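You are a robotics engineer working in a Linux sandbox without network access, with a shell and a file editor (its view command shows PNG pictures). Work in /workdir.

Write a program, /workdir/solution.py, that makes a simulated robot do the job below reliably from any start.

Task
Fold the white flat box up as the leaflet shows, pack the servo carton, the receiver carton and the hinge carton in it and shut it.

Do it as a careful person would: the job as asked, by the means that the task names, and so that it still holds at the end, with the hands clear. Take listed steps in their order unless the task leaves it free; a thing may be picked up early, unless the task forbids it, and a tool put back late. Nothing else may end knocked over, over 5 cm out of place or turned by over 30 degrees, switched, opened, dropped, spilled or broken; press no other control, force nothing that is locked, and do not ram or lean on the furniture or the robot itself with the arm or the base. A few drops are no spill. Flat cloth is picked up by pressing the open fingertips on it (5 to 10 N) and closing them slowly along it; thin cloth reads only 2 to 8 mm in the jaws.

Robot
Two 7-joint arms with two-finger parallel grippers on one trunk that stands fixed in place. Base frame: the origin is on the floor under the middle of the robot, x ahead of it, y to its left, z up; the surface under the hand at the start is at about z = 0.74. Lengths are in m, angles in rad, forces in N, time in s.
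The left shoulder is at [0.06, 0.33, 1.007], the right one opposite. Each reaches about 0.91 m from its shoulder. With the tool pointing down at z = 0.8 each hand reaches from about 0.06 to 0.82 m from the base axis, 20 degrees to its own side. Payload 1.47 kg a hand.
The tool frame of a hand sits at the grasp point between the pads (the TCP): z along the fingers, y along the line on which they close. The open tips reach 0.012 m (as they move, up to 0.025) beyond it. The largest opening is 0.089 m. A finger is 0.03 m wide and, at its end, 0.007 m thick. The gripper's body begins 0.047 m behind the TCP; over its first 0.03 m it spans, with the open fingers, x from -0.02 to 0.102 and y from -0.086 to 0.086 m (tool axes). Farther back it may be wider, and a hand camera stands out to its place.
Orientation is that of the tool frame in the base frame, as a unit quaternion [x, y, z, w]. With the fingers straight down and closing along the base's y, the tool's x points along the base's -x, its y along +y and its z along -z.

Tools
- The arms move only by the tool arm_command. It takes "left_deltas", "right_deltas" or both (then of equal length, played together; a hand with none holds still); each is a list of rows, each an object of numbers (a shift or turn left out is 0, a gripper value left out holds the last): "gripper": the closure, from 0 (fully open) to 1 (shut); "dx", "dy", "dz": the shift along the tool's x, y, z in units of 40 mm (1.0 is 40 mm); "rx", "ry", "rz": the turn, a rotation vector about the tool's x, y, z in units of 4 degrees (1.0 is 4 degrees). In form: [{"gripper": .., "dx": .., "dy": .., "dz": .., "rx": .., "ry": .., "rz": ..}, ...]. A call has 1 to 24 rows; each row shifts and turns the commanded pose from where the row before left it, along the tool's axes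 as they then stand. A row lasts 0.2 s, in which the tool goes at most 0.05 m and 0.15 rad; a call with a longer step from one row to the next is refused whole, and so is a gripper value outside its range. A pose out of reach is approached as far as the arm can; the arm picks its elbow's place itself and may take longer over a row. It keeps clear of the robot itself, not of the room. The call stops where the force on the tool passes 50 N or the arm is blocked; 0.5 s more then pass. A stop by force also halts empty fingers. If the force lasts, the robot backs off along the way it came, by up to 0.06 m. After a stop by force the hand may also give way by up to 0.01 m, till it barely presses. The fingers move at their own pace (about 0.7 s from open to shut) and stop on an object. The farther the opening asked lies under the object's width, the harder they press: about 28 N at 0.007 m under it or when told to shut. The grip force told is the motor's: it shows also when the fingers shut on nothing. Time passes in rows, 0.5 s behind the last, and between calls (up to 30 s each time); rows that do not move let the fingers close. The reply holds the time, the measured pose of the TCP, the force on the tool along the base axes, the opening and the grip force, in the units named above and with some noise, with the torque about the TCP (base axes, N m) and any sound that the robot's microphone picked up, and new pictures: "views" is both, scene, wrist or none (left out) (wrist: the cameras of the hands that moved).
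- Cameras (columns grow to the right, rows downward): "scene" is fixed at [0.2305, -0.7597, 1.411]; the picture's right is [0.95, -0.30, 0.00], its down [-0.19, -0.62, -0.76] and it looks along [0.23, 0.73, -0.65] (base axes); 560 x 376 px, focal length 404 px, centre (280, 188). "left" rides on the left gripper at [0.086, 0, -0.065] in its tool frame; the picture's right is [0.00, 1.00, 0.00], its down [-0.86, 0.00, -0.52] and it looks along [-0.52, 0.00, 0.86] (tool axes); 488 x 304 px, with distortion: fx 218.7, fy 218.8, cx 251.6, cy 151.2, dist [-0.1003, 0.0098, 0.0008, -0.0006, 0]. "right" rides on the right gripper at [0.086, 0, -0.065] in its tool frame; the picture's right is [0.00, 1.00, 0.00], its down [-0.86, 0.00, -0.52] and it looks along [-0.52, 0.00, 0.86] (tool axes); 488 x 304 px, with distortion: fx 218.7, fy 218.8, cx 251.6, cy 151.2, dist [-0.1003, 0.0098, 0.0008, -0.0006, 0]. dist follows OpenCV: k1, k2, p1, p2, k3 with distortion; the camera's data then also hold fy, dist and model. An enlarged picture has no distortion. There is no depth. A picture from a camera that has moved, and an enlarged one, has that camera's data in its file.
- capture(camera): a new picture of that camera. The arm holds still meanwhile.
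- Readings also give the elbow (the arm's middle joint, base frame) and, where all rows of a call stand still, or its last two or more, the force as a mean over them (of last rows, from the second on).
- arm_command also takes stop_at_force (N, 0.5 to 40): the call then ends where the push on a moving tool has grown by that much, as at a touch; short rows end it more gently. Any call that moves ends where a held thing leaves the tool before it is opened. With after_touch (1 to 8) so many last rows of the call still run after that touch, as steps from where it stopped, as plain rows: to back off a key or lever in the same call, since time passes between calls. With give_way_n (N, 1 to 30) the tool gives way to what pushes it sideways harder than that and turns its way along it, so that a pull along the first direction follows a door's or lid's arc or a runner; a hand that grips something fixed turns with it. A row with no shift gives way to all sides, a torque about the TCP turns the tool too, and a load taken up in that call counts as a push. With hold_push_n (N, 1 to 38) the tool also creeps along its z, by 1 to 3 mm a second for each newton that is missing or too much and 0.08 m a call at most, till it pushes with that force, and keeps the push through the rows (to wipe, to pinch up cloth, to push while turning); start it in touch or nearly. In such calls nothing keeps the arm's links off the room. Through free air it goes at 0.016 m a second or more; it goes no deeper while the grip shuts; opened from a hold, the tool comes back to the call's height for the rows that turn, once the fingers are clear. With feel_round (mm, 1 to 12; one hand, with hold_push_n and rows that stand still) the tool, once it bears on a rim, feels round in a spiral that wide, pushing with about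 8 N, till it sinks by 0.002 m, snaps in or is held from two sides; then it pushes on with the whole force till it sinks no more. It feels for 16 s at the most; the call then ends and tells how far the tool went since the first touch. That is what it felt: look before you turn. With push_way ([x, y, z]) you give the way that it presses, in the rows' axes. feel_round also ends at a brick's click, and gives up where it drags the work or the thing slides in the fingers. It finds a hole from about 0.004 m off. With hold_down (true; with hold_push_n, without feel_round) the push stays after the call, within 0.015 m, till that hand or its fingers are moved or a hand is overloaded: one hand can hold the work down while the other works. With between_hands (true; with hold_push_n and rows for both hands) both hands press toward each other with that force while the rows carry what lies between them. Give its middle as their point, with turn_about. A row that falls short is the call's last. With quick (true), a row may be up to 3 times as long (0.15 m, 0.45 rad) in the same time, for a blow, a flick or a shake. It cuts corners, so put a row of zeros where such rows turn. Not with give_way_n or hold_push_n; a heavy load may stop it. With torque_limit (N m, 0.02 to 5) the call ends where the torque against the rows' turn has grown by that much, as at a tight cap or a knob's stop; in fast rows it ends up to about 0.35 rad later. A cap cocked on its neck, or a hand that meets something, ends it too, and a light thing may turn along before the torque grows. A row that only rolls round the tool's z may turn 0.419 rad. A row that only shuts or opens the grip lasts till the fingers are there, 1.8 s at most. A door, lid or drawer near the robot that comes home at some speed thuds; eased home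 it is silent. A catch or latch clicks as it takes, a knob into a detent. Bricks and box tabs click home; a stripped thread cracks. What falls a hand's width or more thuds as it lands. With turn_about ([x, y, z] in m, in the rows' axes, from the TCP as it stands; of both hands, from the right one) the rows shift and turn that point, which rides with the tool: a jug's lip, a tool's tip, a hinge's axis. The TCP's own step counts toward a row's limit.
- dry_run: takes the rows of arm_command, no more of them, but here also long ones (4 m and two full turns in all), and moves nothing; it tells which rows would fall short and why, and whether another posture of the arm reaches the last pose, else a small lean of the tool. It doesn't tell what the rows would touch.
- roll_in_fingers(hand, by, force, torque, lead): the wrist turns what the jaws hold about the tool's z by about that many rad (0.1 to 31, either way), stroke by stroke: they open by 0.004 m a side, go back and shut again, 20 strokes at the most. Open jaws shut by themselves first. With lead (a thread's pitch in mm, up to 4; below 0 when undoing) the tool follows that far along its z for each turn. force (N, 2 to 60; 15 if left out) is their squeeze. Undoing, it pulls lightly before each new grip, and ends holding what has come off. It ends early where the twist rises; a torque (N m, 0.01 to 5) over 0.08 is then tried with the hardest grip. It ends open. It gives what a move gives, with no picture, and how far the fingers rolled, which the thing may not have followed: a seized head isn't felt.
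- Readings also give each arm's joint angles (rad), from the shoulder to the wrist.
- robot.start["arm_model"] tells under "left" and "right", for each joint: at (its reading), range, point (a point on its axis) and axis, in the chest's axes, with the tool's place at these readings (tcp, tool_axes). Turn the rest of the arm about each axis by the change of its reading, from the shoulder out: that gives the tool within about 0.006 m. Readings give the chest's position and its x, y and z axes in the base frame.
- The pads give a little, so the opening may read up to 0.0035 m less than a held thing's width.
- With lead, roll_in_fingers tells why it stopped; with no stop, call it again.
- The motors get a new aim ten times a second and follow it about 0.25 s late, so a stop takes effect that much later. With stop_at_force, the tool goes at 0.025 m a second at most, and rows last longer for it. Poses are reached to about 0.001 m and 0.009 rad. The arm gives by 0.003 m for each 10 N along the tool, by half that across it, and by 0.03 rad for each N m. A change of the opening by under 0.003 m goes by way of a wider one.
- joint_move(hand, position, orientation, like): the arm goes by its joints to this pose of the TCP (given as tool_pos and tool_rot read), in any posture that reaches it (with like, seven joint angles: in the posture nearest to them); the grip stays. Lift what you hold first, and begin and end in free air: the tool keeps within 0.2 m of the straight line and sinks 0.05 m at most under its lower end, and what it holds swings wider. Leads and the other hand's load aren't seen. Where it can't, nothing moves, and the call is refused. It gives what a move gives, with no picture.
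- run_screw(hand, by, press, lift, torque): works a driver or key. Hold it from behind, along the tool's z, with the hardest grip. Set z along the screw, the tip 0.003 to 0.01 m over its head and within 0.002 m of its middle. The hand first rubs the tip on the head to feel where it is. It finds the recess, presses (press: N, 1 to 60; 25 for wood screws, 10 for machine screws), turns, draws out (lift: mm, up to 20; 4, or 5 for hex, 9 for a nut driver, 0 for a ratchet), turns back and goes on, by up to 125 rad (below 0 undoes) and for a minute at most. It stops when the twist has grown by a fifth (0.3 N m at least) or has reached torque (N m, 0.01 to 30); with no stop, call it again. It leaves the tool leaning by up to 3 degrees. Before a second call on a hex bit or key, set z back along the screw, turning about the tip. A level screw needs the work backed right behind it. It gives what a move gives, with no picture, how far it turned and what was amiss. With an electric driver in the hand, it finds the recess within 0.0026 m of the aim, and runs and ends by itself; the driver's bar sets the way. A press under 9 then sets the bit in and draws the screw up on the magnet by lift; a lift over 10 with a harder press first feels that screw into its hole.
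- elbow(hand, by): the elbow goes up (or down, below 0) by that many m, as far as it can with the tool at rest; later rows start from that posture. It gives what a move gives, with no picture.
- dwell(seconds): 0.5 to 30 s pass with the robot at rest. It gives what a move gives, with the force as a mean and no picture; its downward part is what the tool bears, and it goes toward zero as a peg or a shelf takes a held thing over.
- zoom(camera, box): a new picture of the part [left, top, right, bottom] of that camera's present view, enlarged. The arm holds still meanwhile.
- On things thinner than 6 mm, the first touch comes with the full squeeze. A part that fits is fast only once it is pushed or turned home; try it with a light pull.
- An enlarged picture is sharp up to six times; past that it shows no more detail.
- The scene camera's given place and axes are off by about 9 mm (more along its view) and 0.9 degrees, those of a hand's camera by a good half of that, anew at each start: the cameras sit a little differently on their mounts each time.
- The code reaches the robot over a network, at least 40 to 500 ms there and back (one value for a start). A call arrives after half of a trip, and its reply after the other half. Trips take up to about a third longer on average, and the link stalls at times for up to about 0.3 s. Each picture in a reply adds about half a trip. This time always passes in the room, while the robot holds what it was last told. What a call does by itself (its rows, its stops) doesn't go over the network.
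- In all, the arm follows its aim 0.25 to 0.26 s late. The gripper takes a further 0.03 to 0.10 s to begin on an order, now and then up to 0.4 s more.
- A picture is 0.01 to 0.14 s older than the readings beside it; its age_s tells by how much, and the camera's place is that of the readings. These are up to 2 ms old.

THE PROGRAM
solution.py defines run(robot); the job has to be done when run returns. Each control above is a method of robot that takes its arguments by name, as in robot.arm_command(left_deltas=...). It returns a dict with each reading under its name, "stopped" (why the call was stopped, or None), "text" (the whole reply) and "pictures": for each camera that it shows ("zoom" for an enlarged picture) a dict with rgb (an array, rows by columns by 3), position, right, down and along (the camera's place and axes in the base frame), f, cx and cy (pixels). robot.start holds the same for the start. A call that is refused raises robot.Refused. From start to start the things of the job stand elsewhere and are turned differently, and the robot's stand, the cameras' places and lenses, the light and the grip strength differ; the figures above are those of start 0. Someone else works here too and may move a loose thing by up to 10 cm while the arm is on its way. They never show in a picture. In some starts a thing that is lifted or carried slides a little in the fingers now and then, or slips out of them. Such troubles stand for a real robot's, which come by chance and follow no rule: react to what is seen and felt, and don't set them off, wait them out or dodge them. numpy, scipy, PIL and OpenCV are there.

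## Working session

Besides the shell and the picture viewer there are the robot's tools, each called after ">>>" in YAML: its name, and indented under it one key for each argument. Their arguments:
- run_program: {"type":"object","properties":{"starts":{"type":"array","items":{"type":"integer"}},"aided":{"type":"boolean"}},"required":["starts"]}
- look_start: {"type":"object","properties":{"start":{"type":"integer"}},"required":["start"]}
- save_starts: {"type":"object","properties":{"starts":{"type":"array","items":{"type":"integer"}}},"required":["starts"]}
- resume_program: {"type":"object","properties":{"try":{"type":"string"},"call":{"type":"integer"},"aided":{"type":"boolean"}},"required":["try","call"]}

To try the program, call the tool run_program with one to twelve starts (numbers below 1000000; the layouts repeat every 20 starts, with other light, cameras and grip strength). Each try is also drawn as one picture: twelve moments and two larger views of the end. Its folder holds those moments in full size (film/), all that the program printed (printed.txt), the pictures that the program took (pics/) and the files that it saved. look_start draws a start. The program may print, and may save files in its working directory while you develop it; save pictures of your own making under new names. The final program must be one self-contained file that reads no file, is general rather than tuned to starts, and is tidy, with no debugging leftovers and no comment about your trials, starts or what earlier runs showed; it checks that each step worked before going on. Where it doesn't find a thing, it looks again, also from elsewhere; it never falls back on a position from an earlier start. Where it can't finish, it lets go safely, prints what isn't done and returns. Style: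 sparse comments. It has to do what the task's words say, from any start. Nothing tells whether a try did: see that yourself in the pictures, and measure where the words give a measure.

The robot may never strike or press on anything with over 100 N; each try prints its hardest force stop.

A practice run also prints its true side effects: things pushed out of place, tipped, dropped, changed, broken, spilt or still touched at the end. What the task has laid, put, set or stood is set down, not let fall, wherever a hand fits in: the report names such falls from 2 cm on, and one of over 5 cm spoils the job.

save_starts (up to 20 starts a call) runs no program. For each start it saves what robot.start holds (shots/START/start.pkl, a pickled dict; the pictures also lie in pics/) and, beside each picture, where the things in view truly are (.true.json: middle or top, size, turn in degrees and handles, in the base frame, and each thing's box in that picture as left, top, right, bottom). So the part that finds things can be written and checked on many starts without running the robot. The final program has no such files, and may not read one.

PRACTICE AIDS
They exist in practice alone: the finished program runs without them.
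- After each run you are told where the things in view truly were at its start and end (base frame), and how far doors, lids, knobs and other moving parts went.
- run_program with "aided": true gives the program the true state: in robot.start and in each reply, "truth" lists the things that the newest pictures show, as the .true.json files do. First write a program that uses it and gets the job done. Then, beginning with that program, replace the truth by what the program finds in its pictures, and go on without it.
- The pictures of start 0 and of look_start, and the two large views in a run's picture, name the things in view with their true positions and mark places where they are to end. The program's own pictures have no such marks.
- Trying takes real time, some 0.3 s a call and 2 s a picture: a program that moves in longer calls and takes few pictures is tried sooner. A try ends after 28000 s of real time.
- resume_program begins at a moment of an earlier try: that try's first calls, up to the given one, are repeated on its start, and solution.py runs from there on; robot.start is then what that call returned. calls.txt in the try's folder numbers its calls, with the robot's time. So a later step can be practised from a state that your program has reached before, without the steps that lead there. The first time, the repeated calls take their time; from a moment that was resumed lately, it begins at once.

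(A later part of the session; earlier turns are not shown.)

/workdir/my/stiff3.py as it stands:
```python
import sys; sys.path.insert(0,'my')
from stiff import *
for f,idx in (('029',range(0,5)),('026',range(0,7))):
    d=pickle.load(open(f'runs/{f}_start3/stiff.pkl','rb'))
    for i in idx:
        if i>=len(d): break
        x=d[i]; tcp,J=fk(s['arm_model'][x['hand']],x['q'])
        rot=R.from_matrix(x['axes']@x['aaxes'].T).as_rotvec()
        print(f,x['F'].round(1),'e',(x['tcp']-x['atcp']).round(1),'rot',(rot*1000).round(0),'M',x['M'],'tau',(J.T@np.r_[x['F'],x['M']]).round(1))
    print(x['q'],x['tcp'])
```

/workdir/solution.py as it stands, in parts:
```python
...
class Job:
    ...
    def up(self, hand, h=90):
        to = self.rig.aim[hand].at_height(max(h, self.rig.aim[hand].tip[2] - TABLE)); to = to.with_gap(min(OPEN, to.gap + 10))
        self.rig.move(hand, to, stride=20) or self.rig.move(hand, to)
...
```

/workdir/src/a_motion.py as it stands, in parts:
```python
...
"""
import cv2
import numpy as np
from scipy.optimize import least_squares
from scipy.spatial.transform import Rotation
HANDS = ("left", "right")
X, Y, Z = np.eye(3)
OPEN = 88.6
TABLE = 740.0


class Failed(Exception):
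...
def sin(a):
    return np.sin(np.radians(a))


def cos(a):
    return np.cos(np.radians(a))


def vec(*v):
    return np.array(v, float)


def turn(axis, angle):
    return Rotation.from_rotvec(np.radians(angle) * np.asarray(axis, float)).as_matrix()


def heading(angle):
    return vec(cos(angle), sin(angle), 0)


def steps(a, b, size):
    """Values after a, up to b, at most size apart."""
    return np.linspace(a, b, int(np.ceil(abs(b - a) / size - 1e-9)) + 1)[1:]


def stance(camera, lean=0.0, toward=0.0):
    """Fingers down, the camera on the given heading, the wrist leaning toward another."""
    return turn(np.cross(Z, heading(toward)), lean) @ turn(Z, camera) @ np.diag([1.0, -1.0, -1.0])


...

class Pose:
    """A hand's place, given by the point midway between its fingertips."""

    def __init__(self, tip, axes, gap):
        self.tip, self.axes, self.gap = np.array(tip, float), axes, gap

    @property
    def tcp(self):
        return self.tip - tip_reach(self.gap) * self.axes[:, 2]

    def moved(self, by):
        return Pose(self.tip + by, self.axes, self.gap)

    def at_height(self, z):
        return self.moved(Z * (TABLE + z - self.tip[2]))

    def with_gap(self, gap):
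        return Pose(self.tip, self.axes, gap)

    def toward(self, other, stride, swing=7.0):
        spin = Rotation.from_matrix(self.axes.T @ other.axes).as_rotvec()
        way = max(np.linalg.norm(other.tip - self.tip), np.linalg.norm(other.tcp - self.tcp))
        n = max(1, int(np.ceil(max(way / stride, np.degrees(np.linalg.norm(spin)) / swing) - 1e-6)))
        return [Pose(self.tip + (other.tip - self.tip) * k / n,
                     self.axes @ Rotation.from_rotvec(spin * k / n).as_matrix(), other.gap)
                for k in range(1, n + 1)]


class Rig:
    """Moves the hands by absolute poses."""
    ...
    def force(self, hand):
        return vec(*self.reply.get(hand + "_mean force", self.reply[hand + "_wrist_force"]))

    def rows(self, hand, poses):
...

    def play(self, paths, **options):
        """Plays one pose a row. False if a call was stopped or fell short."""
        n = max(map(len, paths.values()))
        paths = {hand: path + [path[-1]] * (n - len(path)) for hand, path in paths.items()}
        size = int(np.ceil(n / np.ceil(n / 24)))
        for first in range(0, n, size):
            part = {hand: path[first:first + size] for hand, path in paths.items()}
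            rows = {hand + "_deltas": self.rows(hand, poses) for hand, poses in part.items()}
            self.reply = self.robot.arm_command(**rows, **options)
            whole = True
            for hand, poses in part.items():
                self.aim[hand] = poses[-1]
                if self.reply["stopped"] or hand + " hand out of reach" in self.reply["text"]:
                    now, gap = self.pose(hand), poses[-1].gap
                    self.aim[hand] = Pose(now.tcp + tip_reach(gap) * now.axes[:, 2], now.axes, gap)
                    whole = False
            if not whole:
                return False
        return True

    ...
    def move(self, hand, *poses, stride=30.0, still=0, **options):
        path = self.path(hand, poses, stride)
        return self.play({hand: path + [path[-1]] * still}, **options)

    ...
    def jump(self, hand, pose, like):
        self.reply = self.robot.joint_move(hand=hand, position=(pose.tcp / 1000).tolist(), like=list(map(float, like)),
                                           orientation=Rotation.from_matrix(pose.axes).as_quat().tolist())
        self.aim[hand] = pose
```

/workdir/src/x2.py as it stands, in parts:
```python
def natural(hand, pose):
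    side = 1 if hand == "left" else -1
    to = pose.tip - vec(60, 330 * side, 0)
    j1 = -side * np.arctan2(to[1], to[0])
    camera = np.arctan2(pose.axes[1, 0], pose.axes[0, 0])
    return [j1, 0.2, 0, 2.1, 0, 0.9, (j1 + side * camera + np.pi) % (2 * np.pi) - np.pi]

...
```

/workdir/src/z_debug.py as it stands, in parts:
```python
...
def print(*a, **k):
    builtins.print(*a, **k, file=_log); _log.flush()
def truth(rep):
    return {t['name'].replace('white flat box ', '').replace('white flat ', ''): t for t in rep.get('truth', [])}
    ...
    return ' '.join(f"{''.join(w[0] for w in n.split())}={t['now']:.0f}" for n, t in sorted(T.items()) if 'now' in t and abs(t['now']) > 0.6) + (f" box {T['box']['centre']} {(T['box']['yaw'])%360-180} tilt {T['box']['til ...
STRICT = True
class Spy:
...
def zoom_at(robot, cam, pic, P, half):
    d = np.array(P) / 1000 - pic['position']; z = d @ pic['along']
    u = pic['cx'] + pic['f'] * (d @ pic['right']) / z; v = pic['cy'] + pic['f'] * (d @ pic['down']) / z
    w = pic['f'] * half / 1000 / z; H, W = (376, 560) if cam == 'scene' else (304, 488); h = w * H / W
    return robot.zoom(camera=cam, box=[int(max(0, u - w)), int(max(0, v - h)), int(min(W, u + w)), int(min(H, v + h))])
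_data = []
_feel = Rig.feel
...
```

View /workdir/my/m.png

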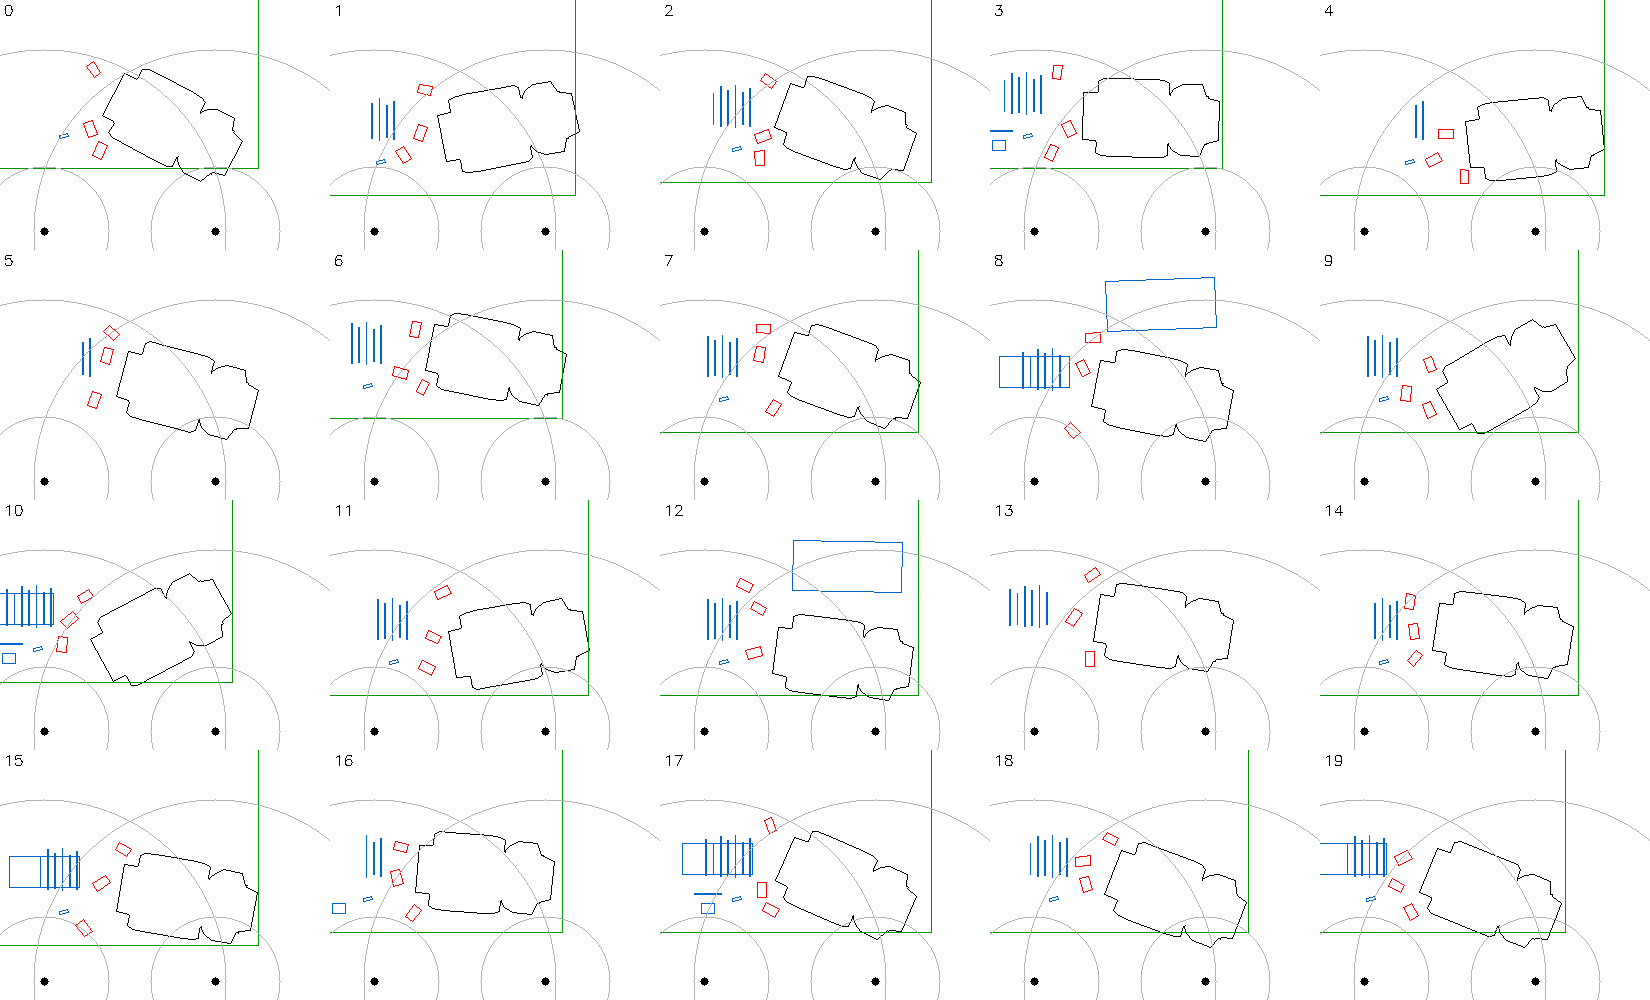

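```bash
cd /workdir
cat > src/r10.py <<'E'
STRICT = False
def run(robot):
    robot = Spy(robot); rig = Rig(robot)
    def dry(hand, poses):
        rep = robot.dry_run(**{hand + '_deltas': rig.rows(hand, poses)})
        return rep['text'][:260].replace('\n', ' | ')
    p = Pose((400, 150, 950), stance(90), 40); rig.jump('left', p, natural('left', p))
    for cam, lean, tw in ((-90, 8, 180), (90, 8, 180), (0, 0, 0), (0, 25, -90)):
        for y in (-230, -330, -400):
            p = Pose((380, y, 860), stance(cam, lean, tw), 40)
            try: rig.jump('right', p, natural('right', p))
            except robot.Refused: continue
            rig.move('right', p.with_gap(41))
            print(cam, lean, y, rig.reply['right_joint angles'], dry('right', [Pose((380 - 10 * k, y, max(743, 860 - 40 * k)), p.axes, 41) for k in range(1, 23)]))
    p = Pose((400, -600, 950), stance(-90), 40); rig.jump('right', p, natural('right', p))
    for cam, lean, tw in ((90, 28, 90), (90, 15, 90), (0, 0, 0)):
        for x in (400, 500):
            p = Pose((x, -50, 860), stance(cam, lean, tw), 40)
            rig.jump('left', p, natural('left', p))
            print('L', cam, lean, x, dry('left', [Pose((x, -50 - 20 * k, max(745, 860 - 40 * k)), p.axes, 40) for k in range(1, 24)]))
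E
cat src/a_motion.py src/z_debug.py src/x2.py src/r10.py > solution.py
```

```text
(no output)
```

>>> run_program:
  starts: [4]
  aided: true

```text
start 4: the program ran to its end; ended at 56 s after 50 calls; force stops 0; side effects: none; picture: runs/030_start4/film.png
truly, at the start (base frame, m): white flat box middle [0.414, -0.258, 0.741], turned -174.0 degrees; servo carton middle [0.335, 0.062, 0.75], turned 119.0 degrees; white flat box inside top [0.414, -0.26, 0.743], turned -174.0 degrees; receiver carton middle [0.434, 0.014, 0.749], turned 90.0 degrees; hinge carton middle [0.27, -0.056, 0.749], turned 179.0 degrees; white flat box back wall middle [0.426, -0.366, 0.741], turned to -0.0 degrees (shut 90.0, open 0.0); white flat box left back ear middle [0.548, -0.352, 0.741], turned to 0.0 degrees (shut 90.0, open 0.0); white flat box left side middle [0.536, -0.245, 0.741], turned to 0.0 degrees (shut 90.0, open 0.0); white flat box lid middle [0.437, -0.468, 0.741], turned to 0.0 degrees (shut 90.0, open 0.0); white flat box right back ear middle [0.303, -0.378, 0.741], turned to 0.0 degrees (shut 90.0, open 0.0); white flat box right side middle [0.291, -0.271, 0.741], turned to 0.0 degrees (shut 90.0, open 0.0); wing rib middle [0.488, 0.104, 0.761], turned -90.0 degrees; wing rib middle [0.483, 0.132, 0.761], turned -90.0 degrees; aileron servo middle [0.327, 0.155, 0.756], turned -82.0 degrees; white flat box left lid wing middle [0.549, -0.459, 0.741], turned to 0.0 degrees (shut 90.0, open 0.0); white flat box front wall middle [0.402, -0.15, 0.741], turned to -0.0 degrees (shut 90.0, open 0.0)
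truly, at the end (base frame, m): white flat box middle [0.414, -0.258, 0.741], turned -174.0 degrees; servo carton middle [0.335, 0.062, 0.75], turned 119.0 degrees; white flat box inside top [0.414, -0.26, 0.743], turned -174.0 degrees; receiver carton middle [0.434, 0.014, 0.749], turned 90.0 degrees; hinge carton middle [0.27, -0.056, 0.749], turned 179.0 degrees; white flat box left front ear middle [0.525, -0.138, 0.741], turned to -0.0 degrees (shut 90.0, open 0.0); white flat box inner wall middle [0.396, -0.091, 0.741], turned to -0.0 degrees (shut 90.0, open 0.0); white flat box wall top middle [0.399, -0.121, 0.741], turned to -0.0 degrees (shut 90.0, open 0.0); white flat box front wall middle [0.402, -0.15, 0.741], turned to -0.0 degrees (shut 90.0, open 0.0); wing rib middle [0.488, 0.104, 0.761], turned -90.0 degrees; wing rib middle [0.483, 0.132, 0.761], turned -90.0 degrees; white flat box lid flap middle [0.447, -0.566, 0.741], turned to 0.0 degrees (shut 90.0, open 0.0); white flat box left side middle [0.536, -0.245, 0.741], turned to 0.0 degrees (shut 90.0, open 0.0); wing rib middle [0.491, 0.16, 0.761], turned -90.0 degrees; leaflet middle [0.695, -0.225, 0.873], turned -89.0 degrees; white flat box lid middle [0.437, -0.468, 0.741], turned to 0.0 degrees (shut 90.0, open 0.0)
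truly, parts that move: white flat box back wall turns from 90 (shut) to 0 (open) degrees: -0 at the start, -0 to -0 on the way, -0 at the end; white flat box left back ear turns from 90 (shut) to 0 (open) degrees: 0 at the start, 0 to 0 on the way, 0 at the end; white flat box left side turns from 90 (shut) to 0 (open) degrees: 0 at the start, 0 to 0 on the way, 0 at the end; white flat box lid turns from 90 (shut) to 0 (open) degrees: 0 at the start, 0 to 0 on the way, 0 at the end; white flat box right back ear turns from 90 (shut) to 0 (open) degrees: 0 at the start, 0 to 0 on the way, 0 at the end; white flat box right side turns from 90 (shut) to 0 (open) degrees: 0 at the start, 0 to 0 on the way, 0 at the end; white flat box left lid wing turns from 90 (shut) to 0 (open) degrees: 0 at the start, 0 to 0 on the way, 0 at the end; white flat box front wall turns from 90 (shut) to 0 (open) degrees: -0 at the start, -0 to -0 on the way, -0 at the end
```

```bash
cd /workdir; cat $(ls -d runs/* | tail -1)/log.txt
```

```text
-90 8 -230 [0.185, -0.449, 0.15, 2.761, 0.031, 0.696, 1.871] right hand would fall short: row 14, 15, 16, 17, 18, 19, 20, 21, 22 (row 14: the arm would meet the robot's body; short by 0.008 m and 0.0 rad; no clear posture reaches the last pose from here; it does with the tool turned by [0.0, 0.262, 0.0] rad about the ba
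-90 8 -330 [-0.014, -0.517, 0.016, 2.815, 0.009, 0.707, 1.564] right hand would fall short: row 11, 12, 13, 14, 15, 16, 17, 18, 19, 20, 21, 22 (row 11: the arm would meet the robot's body; short by 0.009 m and 0.0 rad; no clear posture reaches the last pose from here)
-90 8 -400 [-0.307, -0.483, 0.08, 2.789, 0.103, 0.703, 1.262] right hand would fall short: row 13, 14, 15, 16, 17, 18, 19, 20, 21, 22 (row 13: joint 4 at its end (1 is at the shoulder); short by 0.01 m and 0.0 rad; no clear posture reaches the last pose from here; it does with the tool turned by [0.0, 0.262, 0.0] rad abo
90 8 -230 [0.524, -0.459, -0.208, 2.765, -0.213, 0.705, -1.086] right hand would fall short: row 14, 15, 16, 17, 18, 19, 20, 21, 22 (row 14: the arm would meet the robot's body; short by 0.01 m and 0.0 rad; no clear posture reaches the last pose from here; it does with the tool turned by [0.0, 0.262, 0.0] rad about the bas
90 8 -330 [0.019, -0.522, -0.023, 2.82, -0.016, 0.7, -1.56] right hand would fall short: row 10, 11, 12, 13, 14, 15, 16, 17, 18, 19, 20, 21, 22 (row 10: the arm would meet the robot's body; short by 0.01 m and 0.0 rad; no clear posture reaches the last pose from here)
90 8 -400 [-0.068, -0.496, -0.178, 2.794, -0.079, 0.698, -1.745] right hand would fall short: row 13, 14, 15, 16, 17, 18, 19, 20, 21, 22 (row 13: joint 4 at its end (1 is at the shoulder); short by 0.01 m and 0.0 rad; no clear posture reaches the last pose from here; it does with the tool turned by [0.0, 0.262, 0.0] rad abo
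0 0 -230 [0.272, -0.34, 0.031, 2.641, 0.014, 0.838, 0.291] right hand would fall short: row 18, 19, 20, 21, 22 (row 18: joint 4 at its end (1 is at the shoulder); short by 0.01 m and 0.0 rad; no clear posture reaches the last pose from here)
0 0 -330 [0.003, -0.4, -0.005, 2.688, -0.002, 0.85, 0.0] right hand would fall short: row 15, 16, 17, 18, 19, 20, 21, 22 (row 15: joint 4 at its end (1 is at the shoulder); short by 0.011 m and 0.0 rad; no clear posture reaches the last pose from here)
0 0 -400 [-0.209, -0.37, -0.007, 2.665, 0.0, 0.843, -0.216] right hand would fall short: row 16, 17, 18, 19, 20, 21, 22 (row 16: the arm would meet the robot's body; short by 0.011 m and 0.0 rad; no clear posture reaches the last pose from here)
0 25 -230 [0.236, -0.356, -0.195, 2.7, 0.511, 0.834, -0.305] right hand would fall short: row 15, 16, 17, 18, 19, 20, 21, 22 (row 15: joint 4 at its end (1 is at the shoulder); short by 0.007 m and 0.0 rad; no clear posture reaches the last pose from here)
0 25 -330 [0.089, -0.316, -0.37, 2.63, 0.38, 0.96, -0.499] right hand would fall short: row 19, 20, 21, 22 (row 19: the arm would meet the robot's body; short by 0.004 m and 0.0 rad; no clear posture reaches the last pose from here)
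0 25 -400 [0.017, -0.222, -0.487, 2.527, 0.335, 1.035, -0.654] right hand would fall short: row 21, 22 (row 21: the arm would meet the robot's body; short by 0.01 m and 0.0 rad; no clear posture reaches the last pose from here)
L 90 28 400 left hand would fall short: row 19, 20, 21, 22, 23 (row 19: the arm is stretched; short by 0.004 m and 0.0 rad; no clear posture reaches the last pose from here)
L 90 28 500 left hand would fall short: row 16, 17, 18, 19, 20, 21, 22, 23 (row 16: the arm is stretched; short by 0.005 m and 0.0 rad; no clear posture reaches the last pose from here)
L 90 15 400 left hand would fall short: row 17, 18, 19, 20, 21, 22, 23 (row 17: the arm is stretched; short by 0.01 m and 0.0 rad; no clear posture reaches the last pose from here)
L 90 15 500 left hand would fall short: row 14, 15, 16, 17, 18, 19, 20, 21, 22, 23 (row 14: the arm is stretched; short by 0.016 m and 0.0 rad; no clear posture reaches the last pose from here)
L 0 0 400 left hand would fall short: row 14, 15, 16, 17, 18, 19, 20, 21, 22, 23 (row 14: the arm is stretched; short by 0.019 m and 0.0 rad; no clear posture reaches the last pose from here)
L 0 0 500 left hand would fall short: row 10, 11, 12, 13, 14, 15, 16, 17, 18, 19, 20, 21, 22, 23 (row 10: the arm is stretched; short by 0.004 m and 0.0 rad; no clear posture reaches the last pose from here)
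```

```bash
cd /workdir
python3 - <<'E'
s=open('src/a_motion.py').read()
s=s.replace('''import cv2
import numpy as np
''','''import re

import cv2
import numpy as np
''')
s=s.replace('''TABLE = 740.0
''','''TABLE = 740.0
SHOULDER = {"left": np.array([60.0, 330.0, 0.0]), "right": np.array([60.0, -330.0, 0.0])}
''')
i=s.index("    def play(self")
s=s[:i]+'''    def play(self, paths):
        """Plays one pose a row. Raises Failed where an arm is stopped or falls short."""
        n = max(map(len, paths.values()))
        paths = {hand: path + [path[-1]] * (n - len(path)) for hand, path in paths.items()}
        while n:
            size = int(np.ceil(n / np.ceil(n / 24)))
            self.reply = self.robot.arm_command(**{hand + "_deltas": self.rows(hand, path[:size])
                                                   for hand, path in paths.items()})
            text, stopped = self.reply["text"], self.reply["stopped"]
            if stopped:
                before = dict(self.aim)
                for hand in HANDS:
                    self.aim[hand] = self.pose(hand)
                if "left the tool" not in text:
                    raise Failed(f"an arm was stopped: {stopped}")
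                # Card that slides off one of two fingers ends the call, and both arms go slack.
                done = int(re.search(r"row (\\d+)", text + " row %d" % size).group(1)) - 1
                rest = {hand: paths.get(hand, [before[hand]] * n)[done:] for hand in HANDS}
                back = {hand: self.path(hand, path[:1], 6.0) for hand, path in rest.items()}
                self.play(back)
                return self.play(rest)
            for hand, path in paths.items():
                self.aim[hand] = path[size - 1]
            for hand, path in paths.items():
                if hand + " hand out of reach" in text:
                    self.aim[hand] = self.pose(hand)
                    if np.linalg.norm(self.aim[hand].tip - path[size - 1].tip) > 8:
                        raise Failed(f"the {hand} hand fell short")
            paths, n = {hand: path[size:] for hand, path in paths.items()}, n - size

    def path(self, hand, poses, stride):
        path = [self.aim[hand]]
        for pose in poses:
            path += path[-1].toward(pose, stride)
        return path[1:]

    def move(self, hand, *poses, stride=25.0, still=0):
        path = self.path(hand, poses, stride)
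        self.play({hand: path + [path[-1]] * still})

    def feel(self, hand, *poses, stride=4.0):
        """Moves, then gives the mean force on the tool."""
        self.move(hand, *poses, stride=stride, still=3)
        return self.force(hand)

    def wait(self, seconds):
        self.reply = self.robot.dwell(seconds=seconds)

    def jump(self, hand, pose):
        """Goes there by the joints, with the elbow up."""
        side = np.sign(SHOULDER[hand][1])
        out = outward(hand, pose.tip)
        base = -side * np.arctan2(out[1], out[0])
        wrist = (base + side * np.arctan2(pose.axes[1, 0], pose.axes[0, 0]) + np.pi) % (2 * np.pi) - np.pi
        if abs(pose.gap - self.aim[hand].gap) > 0.5:
            self.move(hand, self.aim[hand].with_gap(pose.gap))
        self.reply = self.robot.joint_move(hand=hand, position=(pose.tcp / 1000).tolist(),
                                           orientation=Rotation.from_matrix(pose.axes).as_quat().tolist(),
                                           like=[float(base), 0.2, 0.0, 2.1, 0.0, 0.9, float(wrist)])
        self.aim[hand] = pose
        if self.reply["stopped"]:
            self.aim = {hand: self.pose(hand) for hand in HANDS}
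            raise Failed(f"an arm was stopped: {self.reply['stopped']}")

    def rise(self, hand, height=110.0):
        """Takes the load off the hand and lifts it."""
        now = self.pose(hand)
        if now.tip[2] < TABLE + height - 5:
            now = now.with_gap(min(OPEN, self.aim[hand].gap + 12))
            self.move(hand, now, now.moved(6 * Z), now.at_height(height))

    def travel(self, hand, pose, height=110.0):
        """Goes to a place above the pose."""
        self.rise(hand, height)
        pose = pose.at_height(max(height, pose.tip[2] - TABLE))
        try:
            self.jump(hand, pose)
        except self.robot.Refused:
            self.move(hand, pose)

    def press(self, hand, pose, force):
        """Comes down to the pose, where the hand should touch, and presses straight down."""
        way = -0.4 * outward(hand, pose.tip) - Z
        push = self.feel(hand, pose, pose.moved(5 * way), stride=6)
        for _ in range(7):
            if abs(push[2] - force) < 3:
                return
            give = np.clip((self.pose(hand).tcp - self.aim[hand].tcp)[2] / max(push[2], 1), 0.15, 0.7)
            depth = np.clip((force - push[2]) * give, -6, 10 if push[2] > 3 else 4)
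            push = self.feel(hand, self.aim[hand].moved(depth * way + 0.4 * push * (X + Y)))
        raise Failed(f"the {hand} hand found nothing firm to press on")
'''
s=s.replace('''class Pose:''','''def outward(hand, point):
    """The level direction from the hand's shoulder to a point."""
    way = (point - SHOULDER[hand]) * (X + Y)
    return way / np.linalg.norm(way)


class Pose:''')
open('src/a_motion.py','w').write(s)
E
cat > src/c_job.py <<'E'


class Crease:
    """Poses that put the pad of the outer finger at a place given from a level crease."""

    def __init__(self, job, hinge, out, camera):
        self.job, self.hinge, self.out, self.camera = job, vec(*hinge, 0), out, camera

    def pad(self, r, z, lean=8.0, gap=40.0):
        axes = stance(self.camera, lean, self.out)
        inward = -axes[:, 1] * np.sign(axes[:, 1] @ heading(self.out))
        return self.job.at(self.hinge + r * heading(self.out) + z * Z + inward * gap / 2, axes, gap)

    def arc(self, angle, r, dz=0.0, **hand):
        return self.pad(r * cos(angle) + 1.5 * sin(angle), r * sin(angle) + 1.5 - 1.5 * cos(angle) + dz, **hand)

    def angle(self, pose):
        """How far a panel is folded whose outside the pad touches."""
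        out = self.job.box.axes @ heading(self.out)
        tip = pose.tip + pose.axes[:, 1] * np.sign(pose.axes[:, 1] @ out) * pose.gap / 2
        arm = tip - self.job.box.place(self.hinge + 1.5 * Z)
        return (np.degrees(np.arctan2(arm[2], arm @ out) - 1.5 / np.hypot(arm[2], arm @ out)) + 90) % 360 - 90


class Job:
    def __init__(self, robot):
        self.rig = Rig(robot)
        self.box = Box()
        self.eyes = Eyes(self.rig, self.box)

    def at(self, tip, axes, gap):
        return Pose(self.box.place(vec(*tip)), self.box.axes @ axes, gap)

    def hover(self, hand, tip, axes, gap, height=110.0):
        """Goes above a place on the box and finds the box anew from there."""
        self.rig.travel(hand, self.at(tip, axes, gap), height)
        self.eyes.track(hand)

    def hold(self, hand, y, lean, gap, force=27.0):
        """Pins the box to the table with two fingertips, the wrist leaning to its own side."""
        side = 90 if hand == "left" else -90
        tip, axes = vec(0, y, 3 + 15 * sin(lean)), stance(side, lean, side)
        self.hover(hand, tip, axes, gap)
        self.rig.move(hand, self.at(tip + 8 * Z, axes, gap))
        self.rig.press(hand, self.at(tip, axes, gap), force)

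    def park(self, hand):
        side = 1 if hand == "left" else -1
        self.rig.travel(hand, self.at((0, 250 * side, 200), stance(90 * side), OPEN))

    def catch_edge(self, hand, crease, length, preload):
        """Lifts a flat panel by pushing a pad against its cut edge. True if it came along."""
        rig = self.rig
        out = self.box.axes @ heading(crease.out)
        near = np.linalg.norm((crease.pad(length, 0).tip - SHOULDER[hand])[:2]) < 245
        gap = 70.0 if near else 40.0
        rig.move(hand, crease.pad(length + 8, 40, gap=gap), crease.pad(length + 7, 5, gap=gap))
        for low in (-0.5, -1.5, -2.5):
            if rig.feel(hand, crease.pad(length + 6, low, gap=gap))[2] > 1.5:
                break
        else:
            low = 0.3
        # A push away from the shoulder bends the arm down, one toward it up.
        slope = 0.1 - 0.25 * out @ outward(hand, rig.aim[hand].tip)
        way, depth = [crease.pad(length - 1, low, gap=gap)], 13.0
        for _ in range(4):
            push = rig.feel(hand, *way, crease.pad(length - depth, low + slope * depth, gap=gap), stride=3)
            load, way = push @ out - 0.6 * max(push[2], 0), []
            if push @ out < 3:
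                return False
            if load > preload - 1.5 and push[2] < 5:
                break
            low += 1.0 * (push[2] > 5)
            depth += np.clip(1.2 * (preload - load), 0, 4)
        arcs = [crease.arc(a, length - depth + (depth - 13) * max(a - 30, 0) / 30, low + slope * depth, gap=gap)
                for a in (2, 5, *steps(5, 60, 5))]
        caught = rig.feel(hand, *arcs) @ out > 2.5
        rig.move(hand, crease.arc(35, length + 4, gap=gap), crease.pad(length + 6, 8, gap=gap), stride=8)
        return caught

    def raise_panel(self, hand, catch, fold, length, angle, wait=3.0):
        """Lifts a panel at one place along its crease and overbends it at another."""
        rig = self.rig
        for preload in (11.5, 13.5, 15.0):
            rig.travel(hand, catch.pad(length - 10, 0))
            self.eyes.track(hand)
            if self.catch_edge(hand, catch, length, preload):
                break
        else:
            raise Failed("a panel's edge would not lift")
        self.eyes.track(hand)
        r = length - 13
        rig.move(hand, catch.pad(length, 3, gap=rig.aim[hand].gap),
                 *[catch.arc(a, r) for a in steps(0, 75, 8)], stride=6)
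        start, r = 75, length - 11
        if fold is not catch:
            rig.move(hand, catch.arc(40, r), catch.pad(length - 4, 15), fold.pad(length - 4, 15), stride=15)
            start = 30
        push = rig.feel(hand, *[fold.arc(a, r) for a in steps(start, angle + 4, 8)], stride=8)
        asked = angle + 4
        for _ in range(4):
            missing = angle - fold.angle(rig.pose(hand))
            if missing < 1.5 or np.linalg.norm(push) > 24:
                break
            asked += min(10, 2 * missing)
            push = rig.feel(hand, fold.arc(asked, r))
        if wait:
            rig.wait(wait)
        rig.move(hand, *[fold.arc(a, r) for a in steps(asked, 0.6 * angle - 25, 12)], stride=12)

    def raise_side(self, sx):
        catch, fold = (Crease(self, (96.5 * sx, y), 90 - 90 * sx, -90) for y in (32, -35))
        self.raise_panel("right", catch, fold, 53.5, 149)

    def fold_ear(self, hand, sx, sy, angle=153):
        """Sweeps the ear in with the shut fingers, low down, where the soft side wall is stiffest."""
        def peg(a):
            axes = stance(0, 22 * sin(max(a, 0)), 90 * sy)
            along, out = vec(-sx * sin(a), sy * cos(a), 0), vec(sx * cos(a), sy * sin(a), 0)
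            girth = (np.array([(15, 6), (8, 12.5)]) @ np.abs(out @ axes[:, :2])).max()
            return self.at(vec(97 * sx, 78.3 * sy, 10) + 42 * along + (1.5 + girth) * out, axes, 0)

        rig = self.rig
        start = (148 * sx, 108 * sy, 10)
        self.hover(hand, start, stance(0), 0)
        rig.move(hand, self.at(start, stance(0), 0))
        rig.feel(hand, *[peg(a) for a in steps(-30, angle, 10)], stride=10)
        rig.wait(3)
        rig.move(hand, *[peg(a) for a in steps(angle, 60, 15)], stride=15)

    def crease_inner_wall(self):
        crease = Crease(self, (0, 138), 90, 0)
        self.raise_panel("left", crease, crease, 53, 121)

    def pinch(self, hand, pose):
        """Comes along the tool onto a panel and shuts the fingers on it."""
        rig = self.rig
        rig.move(hand, pose.moved(-45 * pose.axes[:, 2]).with_gap(40), pose.with_gap(40))
        rig.move(hand, pose.with_gap(10), still=2)
        rig.move(hand, pose, still=2)
        if rig.pose(hand).gap < 1.2:
            raise Failed("the fingers missed the panel")

    def roll_front(self):
        def grip(a, lean, gap=0.0):
            axes = stance(0, lean, 90)
            return self.at(vec(0, 81.7 + 59.7 * cos(a), 1.5 + 59.7 * sin(a)) - 25 * axes[:, 2], axes, gap)

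        rig, hand = self.rig, "left"
        self.hover(hand, (0, 165, 0), stance(0, 20, 90), 40)
        self.pinch(hand, grip(0, 20))
        rig.feel(hand, *[grip(a, 20 - a / 2) for a in steps(0, 60, 6)], stride=8)
        rig.feel(hand, *[grip(a, -5) for a in steps(60, 30, 10)], grip(30, -5, OPEN), stride=10)
        self.eyes.track(hand)
        wall = Crease(self, (20, 81.7), 90, 0)
        rig.feel(hand, wall.pad(75, 14, 35, OPEN),
                 *[wall.arc(a, 49, lean=32 + a / 5, gap=OPEN) for a in steps(12, 87, 8)], stride=10)
        rig.feel(hand, wall.arc(87, 49, lean=50, gap=44))
        rig.feel(hand, wall.arc(87, 49, lean=0, gap=44))
        for a in (30, 45, 60):
            rig.feel(hand, wall.pad(3.5, 61 - 42 * sin(a), 0, 5.5 + 42 * cos(a)))
        rig.feel(hand, wall.pad(2.5, 18, 0, 22))
        rig.feel(hand, wall.pad(2, 18, 0, 14))
        rig.feel(hand, self.at((20, 78.6, 18), stance(0), 0))
        # With the double wall loosely between the fingers, the tilted palm presses its top down.
        tilted = stance(0, 45, 180)
        rig.feel(hand, self.at((20, 78.6, 18), stance(0), 20))
        rig.feel(hand, self.at((25, 78.6, 30), tilted, 20), stride=8)
        rig.feel(hand, self.at((25, 78.6, 28), tilted, 8.5))
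        rig.press(hand, self.at((25, 78.6, 18), tilted, 8.5), 39)
        rig.feel(hand, rig.pose(hand).with_gap(8.5), stride=8)
        rig.feel(hand, self.at((25, 78.6, 22), tilted, 40))
        rig.rise(hand)

    def press_front(self, lean, force):
        axes = stance(90, lean, 90)
        tip = vec(0, 78.5 + 4.7 * (lean > 0), 55.8)
        self.hover("left", tip, axes, 0)
        self.rig.move("left", self.at(tip + 8 * Z, axes, 0))
        self.rig.press("left", self.at(tip, axes, 0), force)

    def raise_wing(self, sx):
        catch, fold = (Crease(self, (92.6 * sx, y), 90 - 90 * sx, -90) for y in (-202, -250))
        self.raise_panel("right", catch, fold, 45, 142)

    def raise_flap(self):
        crease = Crease(self, (0, -287.4), -90, 0)
        self.raise_panel("right", crease, crease, 44, 100, wait=0)

    def on_lid(self, wall, slope, d, lean, gap, off=0.0):
        """The front fingertip on the outside of the lid, d from its crease. A shut lid has slope 0."""
        hinge = vec(0, -81.7 - 52.8 * cos(wall), 1.5 + 52.8 * sin(wall))
        along, out = vec(0, cos(slope), sin(slope)), vec(0, -sin(slope), cos(slope))
        finger = hinge + d * along + (off + 1.5 + 2.5 * abs(sin(slope - lean))) * out
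        return self.at(finger - (gap / 2 + 2.5) * vec(0, cos(lean), sin(lean)), stance(0, lean, -90), gap)

    def raise_back(self):
        def grip(a, gap=0.0, s=22.0):
            axes = stance(0, 33 - 0.7 * a, -90)
            return self.at(vec(0, -81.7 - 207 * cos(a), 1.5 + 207 * sin(a)) - s * axes[:, 2], axes, gap)

        def behind(a, d=130.0):
            return self.on_lid(min(a, 90), 180 - a, d, max(50, 81 - 0.35 * a), 0)

        rig, hand = self.rig, "right"
        self.hover(hand, (0, -330, 0), stance(0, 33, -90), 40)
        self.pinch(hand, grip(0))
        rig.feel(hand, *[grip(a) for a in steps(0, 30, 4)], stride=15)
        rig.feel(hand, *[grip(a) for a in steps(30, 64, 4)], stride=15)
        rig.wait(2)
        rig.feel(hand, *[grip(a) for a in steps(64, 34, 6)], grip(34, 50), stride=25)
        rig.move(hand, grip(34, 50, 80))
        self.eyes.track(hand)
        rig.move(hand, self.at((0, -325, 160), stance(0, 45, -90), 0), behind(18, 180), behind(18))
        rig.feel(hand, *[behind(a) for a in steps(18, 102, 6)], stride=20)
        rig.wait(3)
        rig.feel(hand, *[behind(a) for a in steps(102, 36, 10)], stride=30)

    def fold(self):
        rig = self.rig
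        self.park("right")
        self.hold("left", 45, 22, 50)
        for sx in (-1, 1):
            self.raise_side(sx)
        for sx in (1, -1):
            self.fold_ear("right", sx, -1)
        rig.rise("right")
        self.park("left")
        self.hold("right", -24, 28, 70)
        for sx in (1, -1):
            self.fold_ear("left", sx, 1)
        self.crease_inner_wall()
        self.roll_front()
        self.press_front(0, 38)
        rig.rise("left")
        self.park("right")

    def fold_lid(self):
        rig = self.rig
        rig.travel("right", self.at((-60, -330, 150), stance(-90), 40))
        self.hold("left", -190, 28, 50)
        for sx in (-1, 1):
            self.raise_wing(sx)
        self.raise_flap()
        self.hold("left", -10, 15, 70, 20)
        self.raise_back()
        rig.rise("left")
E
cat > src/z_truth.py <<'E'

class Box:
    def place(self, p): return self.origin + self.axes @ p
FLAT = {'box': (0, 0), 'lid': (0, -211), 'lid flap': (0, -309.5), 'back wall': (0, -108.1), 'inner wall': (0, 167.5), 'front wall': (0, 108.2)}
class Eyes:
    def __init__(self, rig, box):
        self.rig, self.box = rig, box
        self.sc = rig.robot.capture(camera='scene')['pictures']['scene']
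        self.update()
    def update(self):
        T = truth(self.rig.robot.last)
        if 'box' not in T: return False
        b = T['box']
        self.box.origin = vec(b['centre'][0] * 1000, b['centre'][1] * 1000, TABLE); yaw = b['yaw'] % 360 - 180
        if 'lid' in T:
            d = vec(*T['lid']['centre']) - b['centre']
            if np.hypot(*d[:2]) > .15: yaw = np.clip(np.degrees(np.arctan2(d[0], -d[1])), yaw - .5, yaw + .5)
        self.box.axes = turn(Z, yaw)
        return True
    def snap(self, y=0, half=190):
        zoom_at(self.rig.robot, 'scene', self.sc, self.box.place(vec(0, y, 30)), half)
    def track(self, hand):
        if PICS: self.rig.reply = self.rig.robot.capture(camera=hand)
        if not self.update():
            self.snap(-60, 230); self.update()
PICS = False
E
python3 - <<'E'
s=open('/workdir/src/z_debug.py').read()
s=s[:s.index('_data = []')]
s=s.replace("STRICT = True","STRICT = False")
s+='''
import sys
JOB = []
_seen = {}
def note(hand=None, tag=''):
    if not JOB: return
    j = JOB[0]; rig = j.rig; B = j.box.axes
    f = sys._getframe(1)
    while f.f_back and not (isinstance(f.f_locals.get('self'), Job) or f.f_code.co_name == 'run'): f = f.f_back
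    s = f'[{rig.robot.n}] {f.f_code.co_name}:{f.f_lineno - f.f_code.co_firstlineno} {tag}'
    if hand:
        p = rig.pose(hand); fmt = lambda v: '(' + ','.join(f'{x:.1f}' for x in v) + ')'
        s += f" {hand[0]} {fmt(B.T @ (p.tip - j.box.origin))} g{p.gap:.0f} F{fmt(B.T @ rig.force(hand))}"
    T = truth(rig.robot.last)
    now = {''.join(w[0] for w in n.split()): f"{t['now']:.0f}".replace('-0', '0') for n, t in sorted(T.items()) if 'now' in t}
    if 'box' in T: b = T['box']; now['box'] = f"{b['centre'][0]*1000:.0f},{b['centre'][1]*1000:.0f},{b['yaw']%360-180:.0f}"; now['tilt'] = f"{b['tilt']:.0f}"
    s += ' ' + ' '.join(f'{k}={v}' for k, v in now.items() if _seen.get(k, '0') != v); _seen.update(now)
    print(s)
_feel = Rig.feel
def _feel2(self, hand, *a, **k):
    F = _feel(self, hand, *a, **k); note(hand); return F
Rig.feel = _feel2
_jump = Rig.jump
def _jump2(self, hand, *a, **k):
    _jump(self, hand, *a, **k); note(None, 'jump ' + hand[0])
Rig.jump = _jump2
def begin(robot):
    j = Job(Spy(robot)); JOB.append(j); return j
'''
open('/workdir/src/z_debug.py','w').write(s)
E
cat > src/r.py <<'E'
def run(robot):
    j = begin(robot)
    j.park('left'); j.park('right'); j.eyes.snap(-30, 230)
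    j.fold()
    j.eyes.snap(-130, 200)
    j.fold_lid()
    note()
E
cat > build.sh <<'E'
#!/bin/bash
cd /workdir; cat src/a_motion.py src/z_truth.py src/c_job.py src/z_debug.py src/r.py > solution.py; python3 -m py_compile solution.py
E
chmod +x build.sh; ./build.sh
```

```text
(no output)
```

>>> run_program:
  starts: [3]
  aided: true

```text
start 3: the program ran to its end; ended at 479 s after 196 calls; force stops 0; side effects: none; picture: runs/031_start3/film.png
truly, at the start (base frame, m): white flat box middle [0.496, -0.049, 0.741], turned 178.0 degrees; servo carton middle [0.454, 0.197, 0.75], turned -156.0 degrees; white flat box inside top [0.496, -0.051, 0.743], turned 178.0 degrees; receiver carton middle [0.362, 0.263, 0.749], turned -24.0 degrees; hinge carton middle [0.672, 0.241, 0.749], turned -6.0 degrees; aileron servo middle [0.427, 0.355, 0.756], turned -82.0 degrees; wing rib middle [0.583, 0.332, 0.761], turned -90.0 degrees; wing rib middle [0.587, 0.304, 0.761], turned -90.0 degrees; wing rib middle [0.591, 0.36, 0.761], turned -90.0 degrees; wing rib middle [0.585, 0.388, 0.761], turned -90.0 degrees; wing rib middle [0.59, 0.416, 0.761], turned -90.0 degrees; white flat box right side middle [0.373, -0.045, 0.741], turned to 0.0 degrees (shut 90.0, open 0.0); root brace middle [0.447, 0.465, 0.752], turned -90.0 degrees; wing rib middle [0.582, 0.444, 0.761], turned -90.0 degrees; white flat box back wall middle [0.493, -0.158, 0.741], turned to -0.0 degrees (shut 90.0, open 0.0); servo mount middle [0.391, 0.465, 0.755], turned -90.0 degrees
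truly, at the end (base frame, m): white flat box middle [0.498, -0.047, 0.741], turned 179.0 degrees; servo carton middle [0.454, 0.197, 0.75], turned -156.0 degrees; white flat box inside top [0.498, -0.049, 0.743], turned 179.0 degrees; receiver carton middle [0.362, 0.263, 0.749], turned -24.0 degrees; hinge carton middle [0.672, 0.241, 0.749], turned -6.0 degrees; white flat box lid flap middle [0.494, -0.288, 0.896], turned to 46.6 degrees (shut 90.0, open 0.0); white flat box lid middle [0.495, -0.228, 0.825], turned to 0.1 degrees (shut 90.0, open 0.0); white flat box wall top middle [0.499, 0.031, 0.795], turned to 88.7 degrees (shut 90.0, open 0.0); white flat box inner wall middle [0.499, 0.027, 0.769], turned to 90.5 degrees (shut 90.0, open 0.0); white flat box left lid wing middle [0.588, -0.22, 0.843], turned to 86.9 degrees (shut 90.0, open 0.0); white flat box right lid wing middle [0.401, -0.216, 0.842], turned to 83.0 degrees (shut 90.0, open 0.0); white flat box front wall middle [0.499, 0.034, 0.768], turned to 89.5 degrees (shut 90.0, open 0.0); white flat box right side middle [0.401, -0.046, 0.768], turned to 89.5 degrees (shut 90.0, open 0.0); white flat box left side middle [0.595, -0.049, 0.768], turned to 89.5 degrees (shut 90.0, open 0.0); white flat box right back ear middle [0.429, -0.126, 0.768], turned to 88.0 degrees (shut 90.0, open 0.0); white flat box left back ear middle [0.564, -0.128, 0.768], turned to 88.3 degrees (shut 90.0, open 0.0)
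truly, parts that move: white flat box right side turns from 90 (shut) to 0 (open) degrees: 0 at the start, 0 to 157.7 on the way, 89.5 at the end; white flat box back wall turns from 90 (shut) to 0 (open) degrees: -0 at the start, -0.1 to 90.5 on the way, 40 at the end; white flat box inner wall turns from 90 (shut) to 0 (open) degrees: -0 at the start, -0 to 133.8 on the way, 90.5 at the end; white flat box wall top turns from 90 (shut) to 0 (open) degrees: -0 at the start, -0 to 92.4 on the way, 88.7 at the end; white flat box front wall turns from 90 (shut) to 0 (open) degrees: -0 at the start, -0.1 to 90.6 on the way, 89.5 at the end; white flat box left front ear turns from 90 (shut) to 0 (open) degrees: -0 at the start, -71 to 153 on the way, 89.6 at the end; white flat box right front ear turns from 90 (shut) to 0 (open) degrees: -0 at the start, -67.5 to 152.9 on the way, 89.6 at the end; white flat box lid turns from 90 (shut) to 0 (open) degrees: 0 at the start, -0.4 to 11 on the way, 0.1 at the end
```

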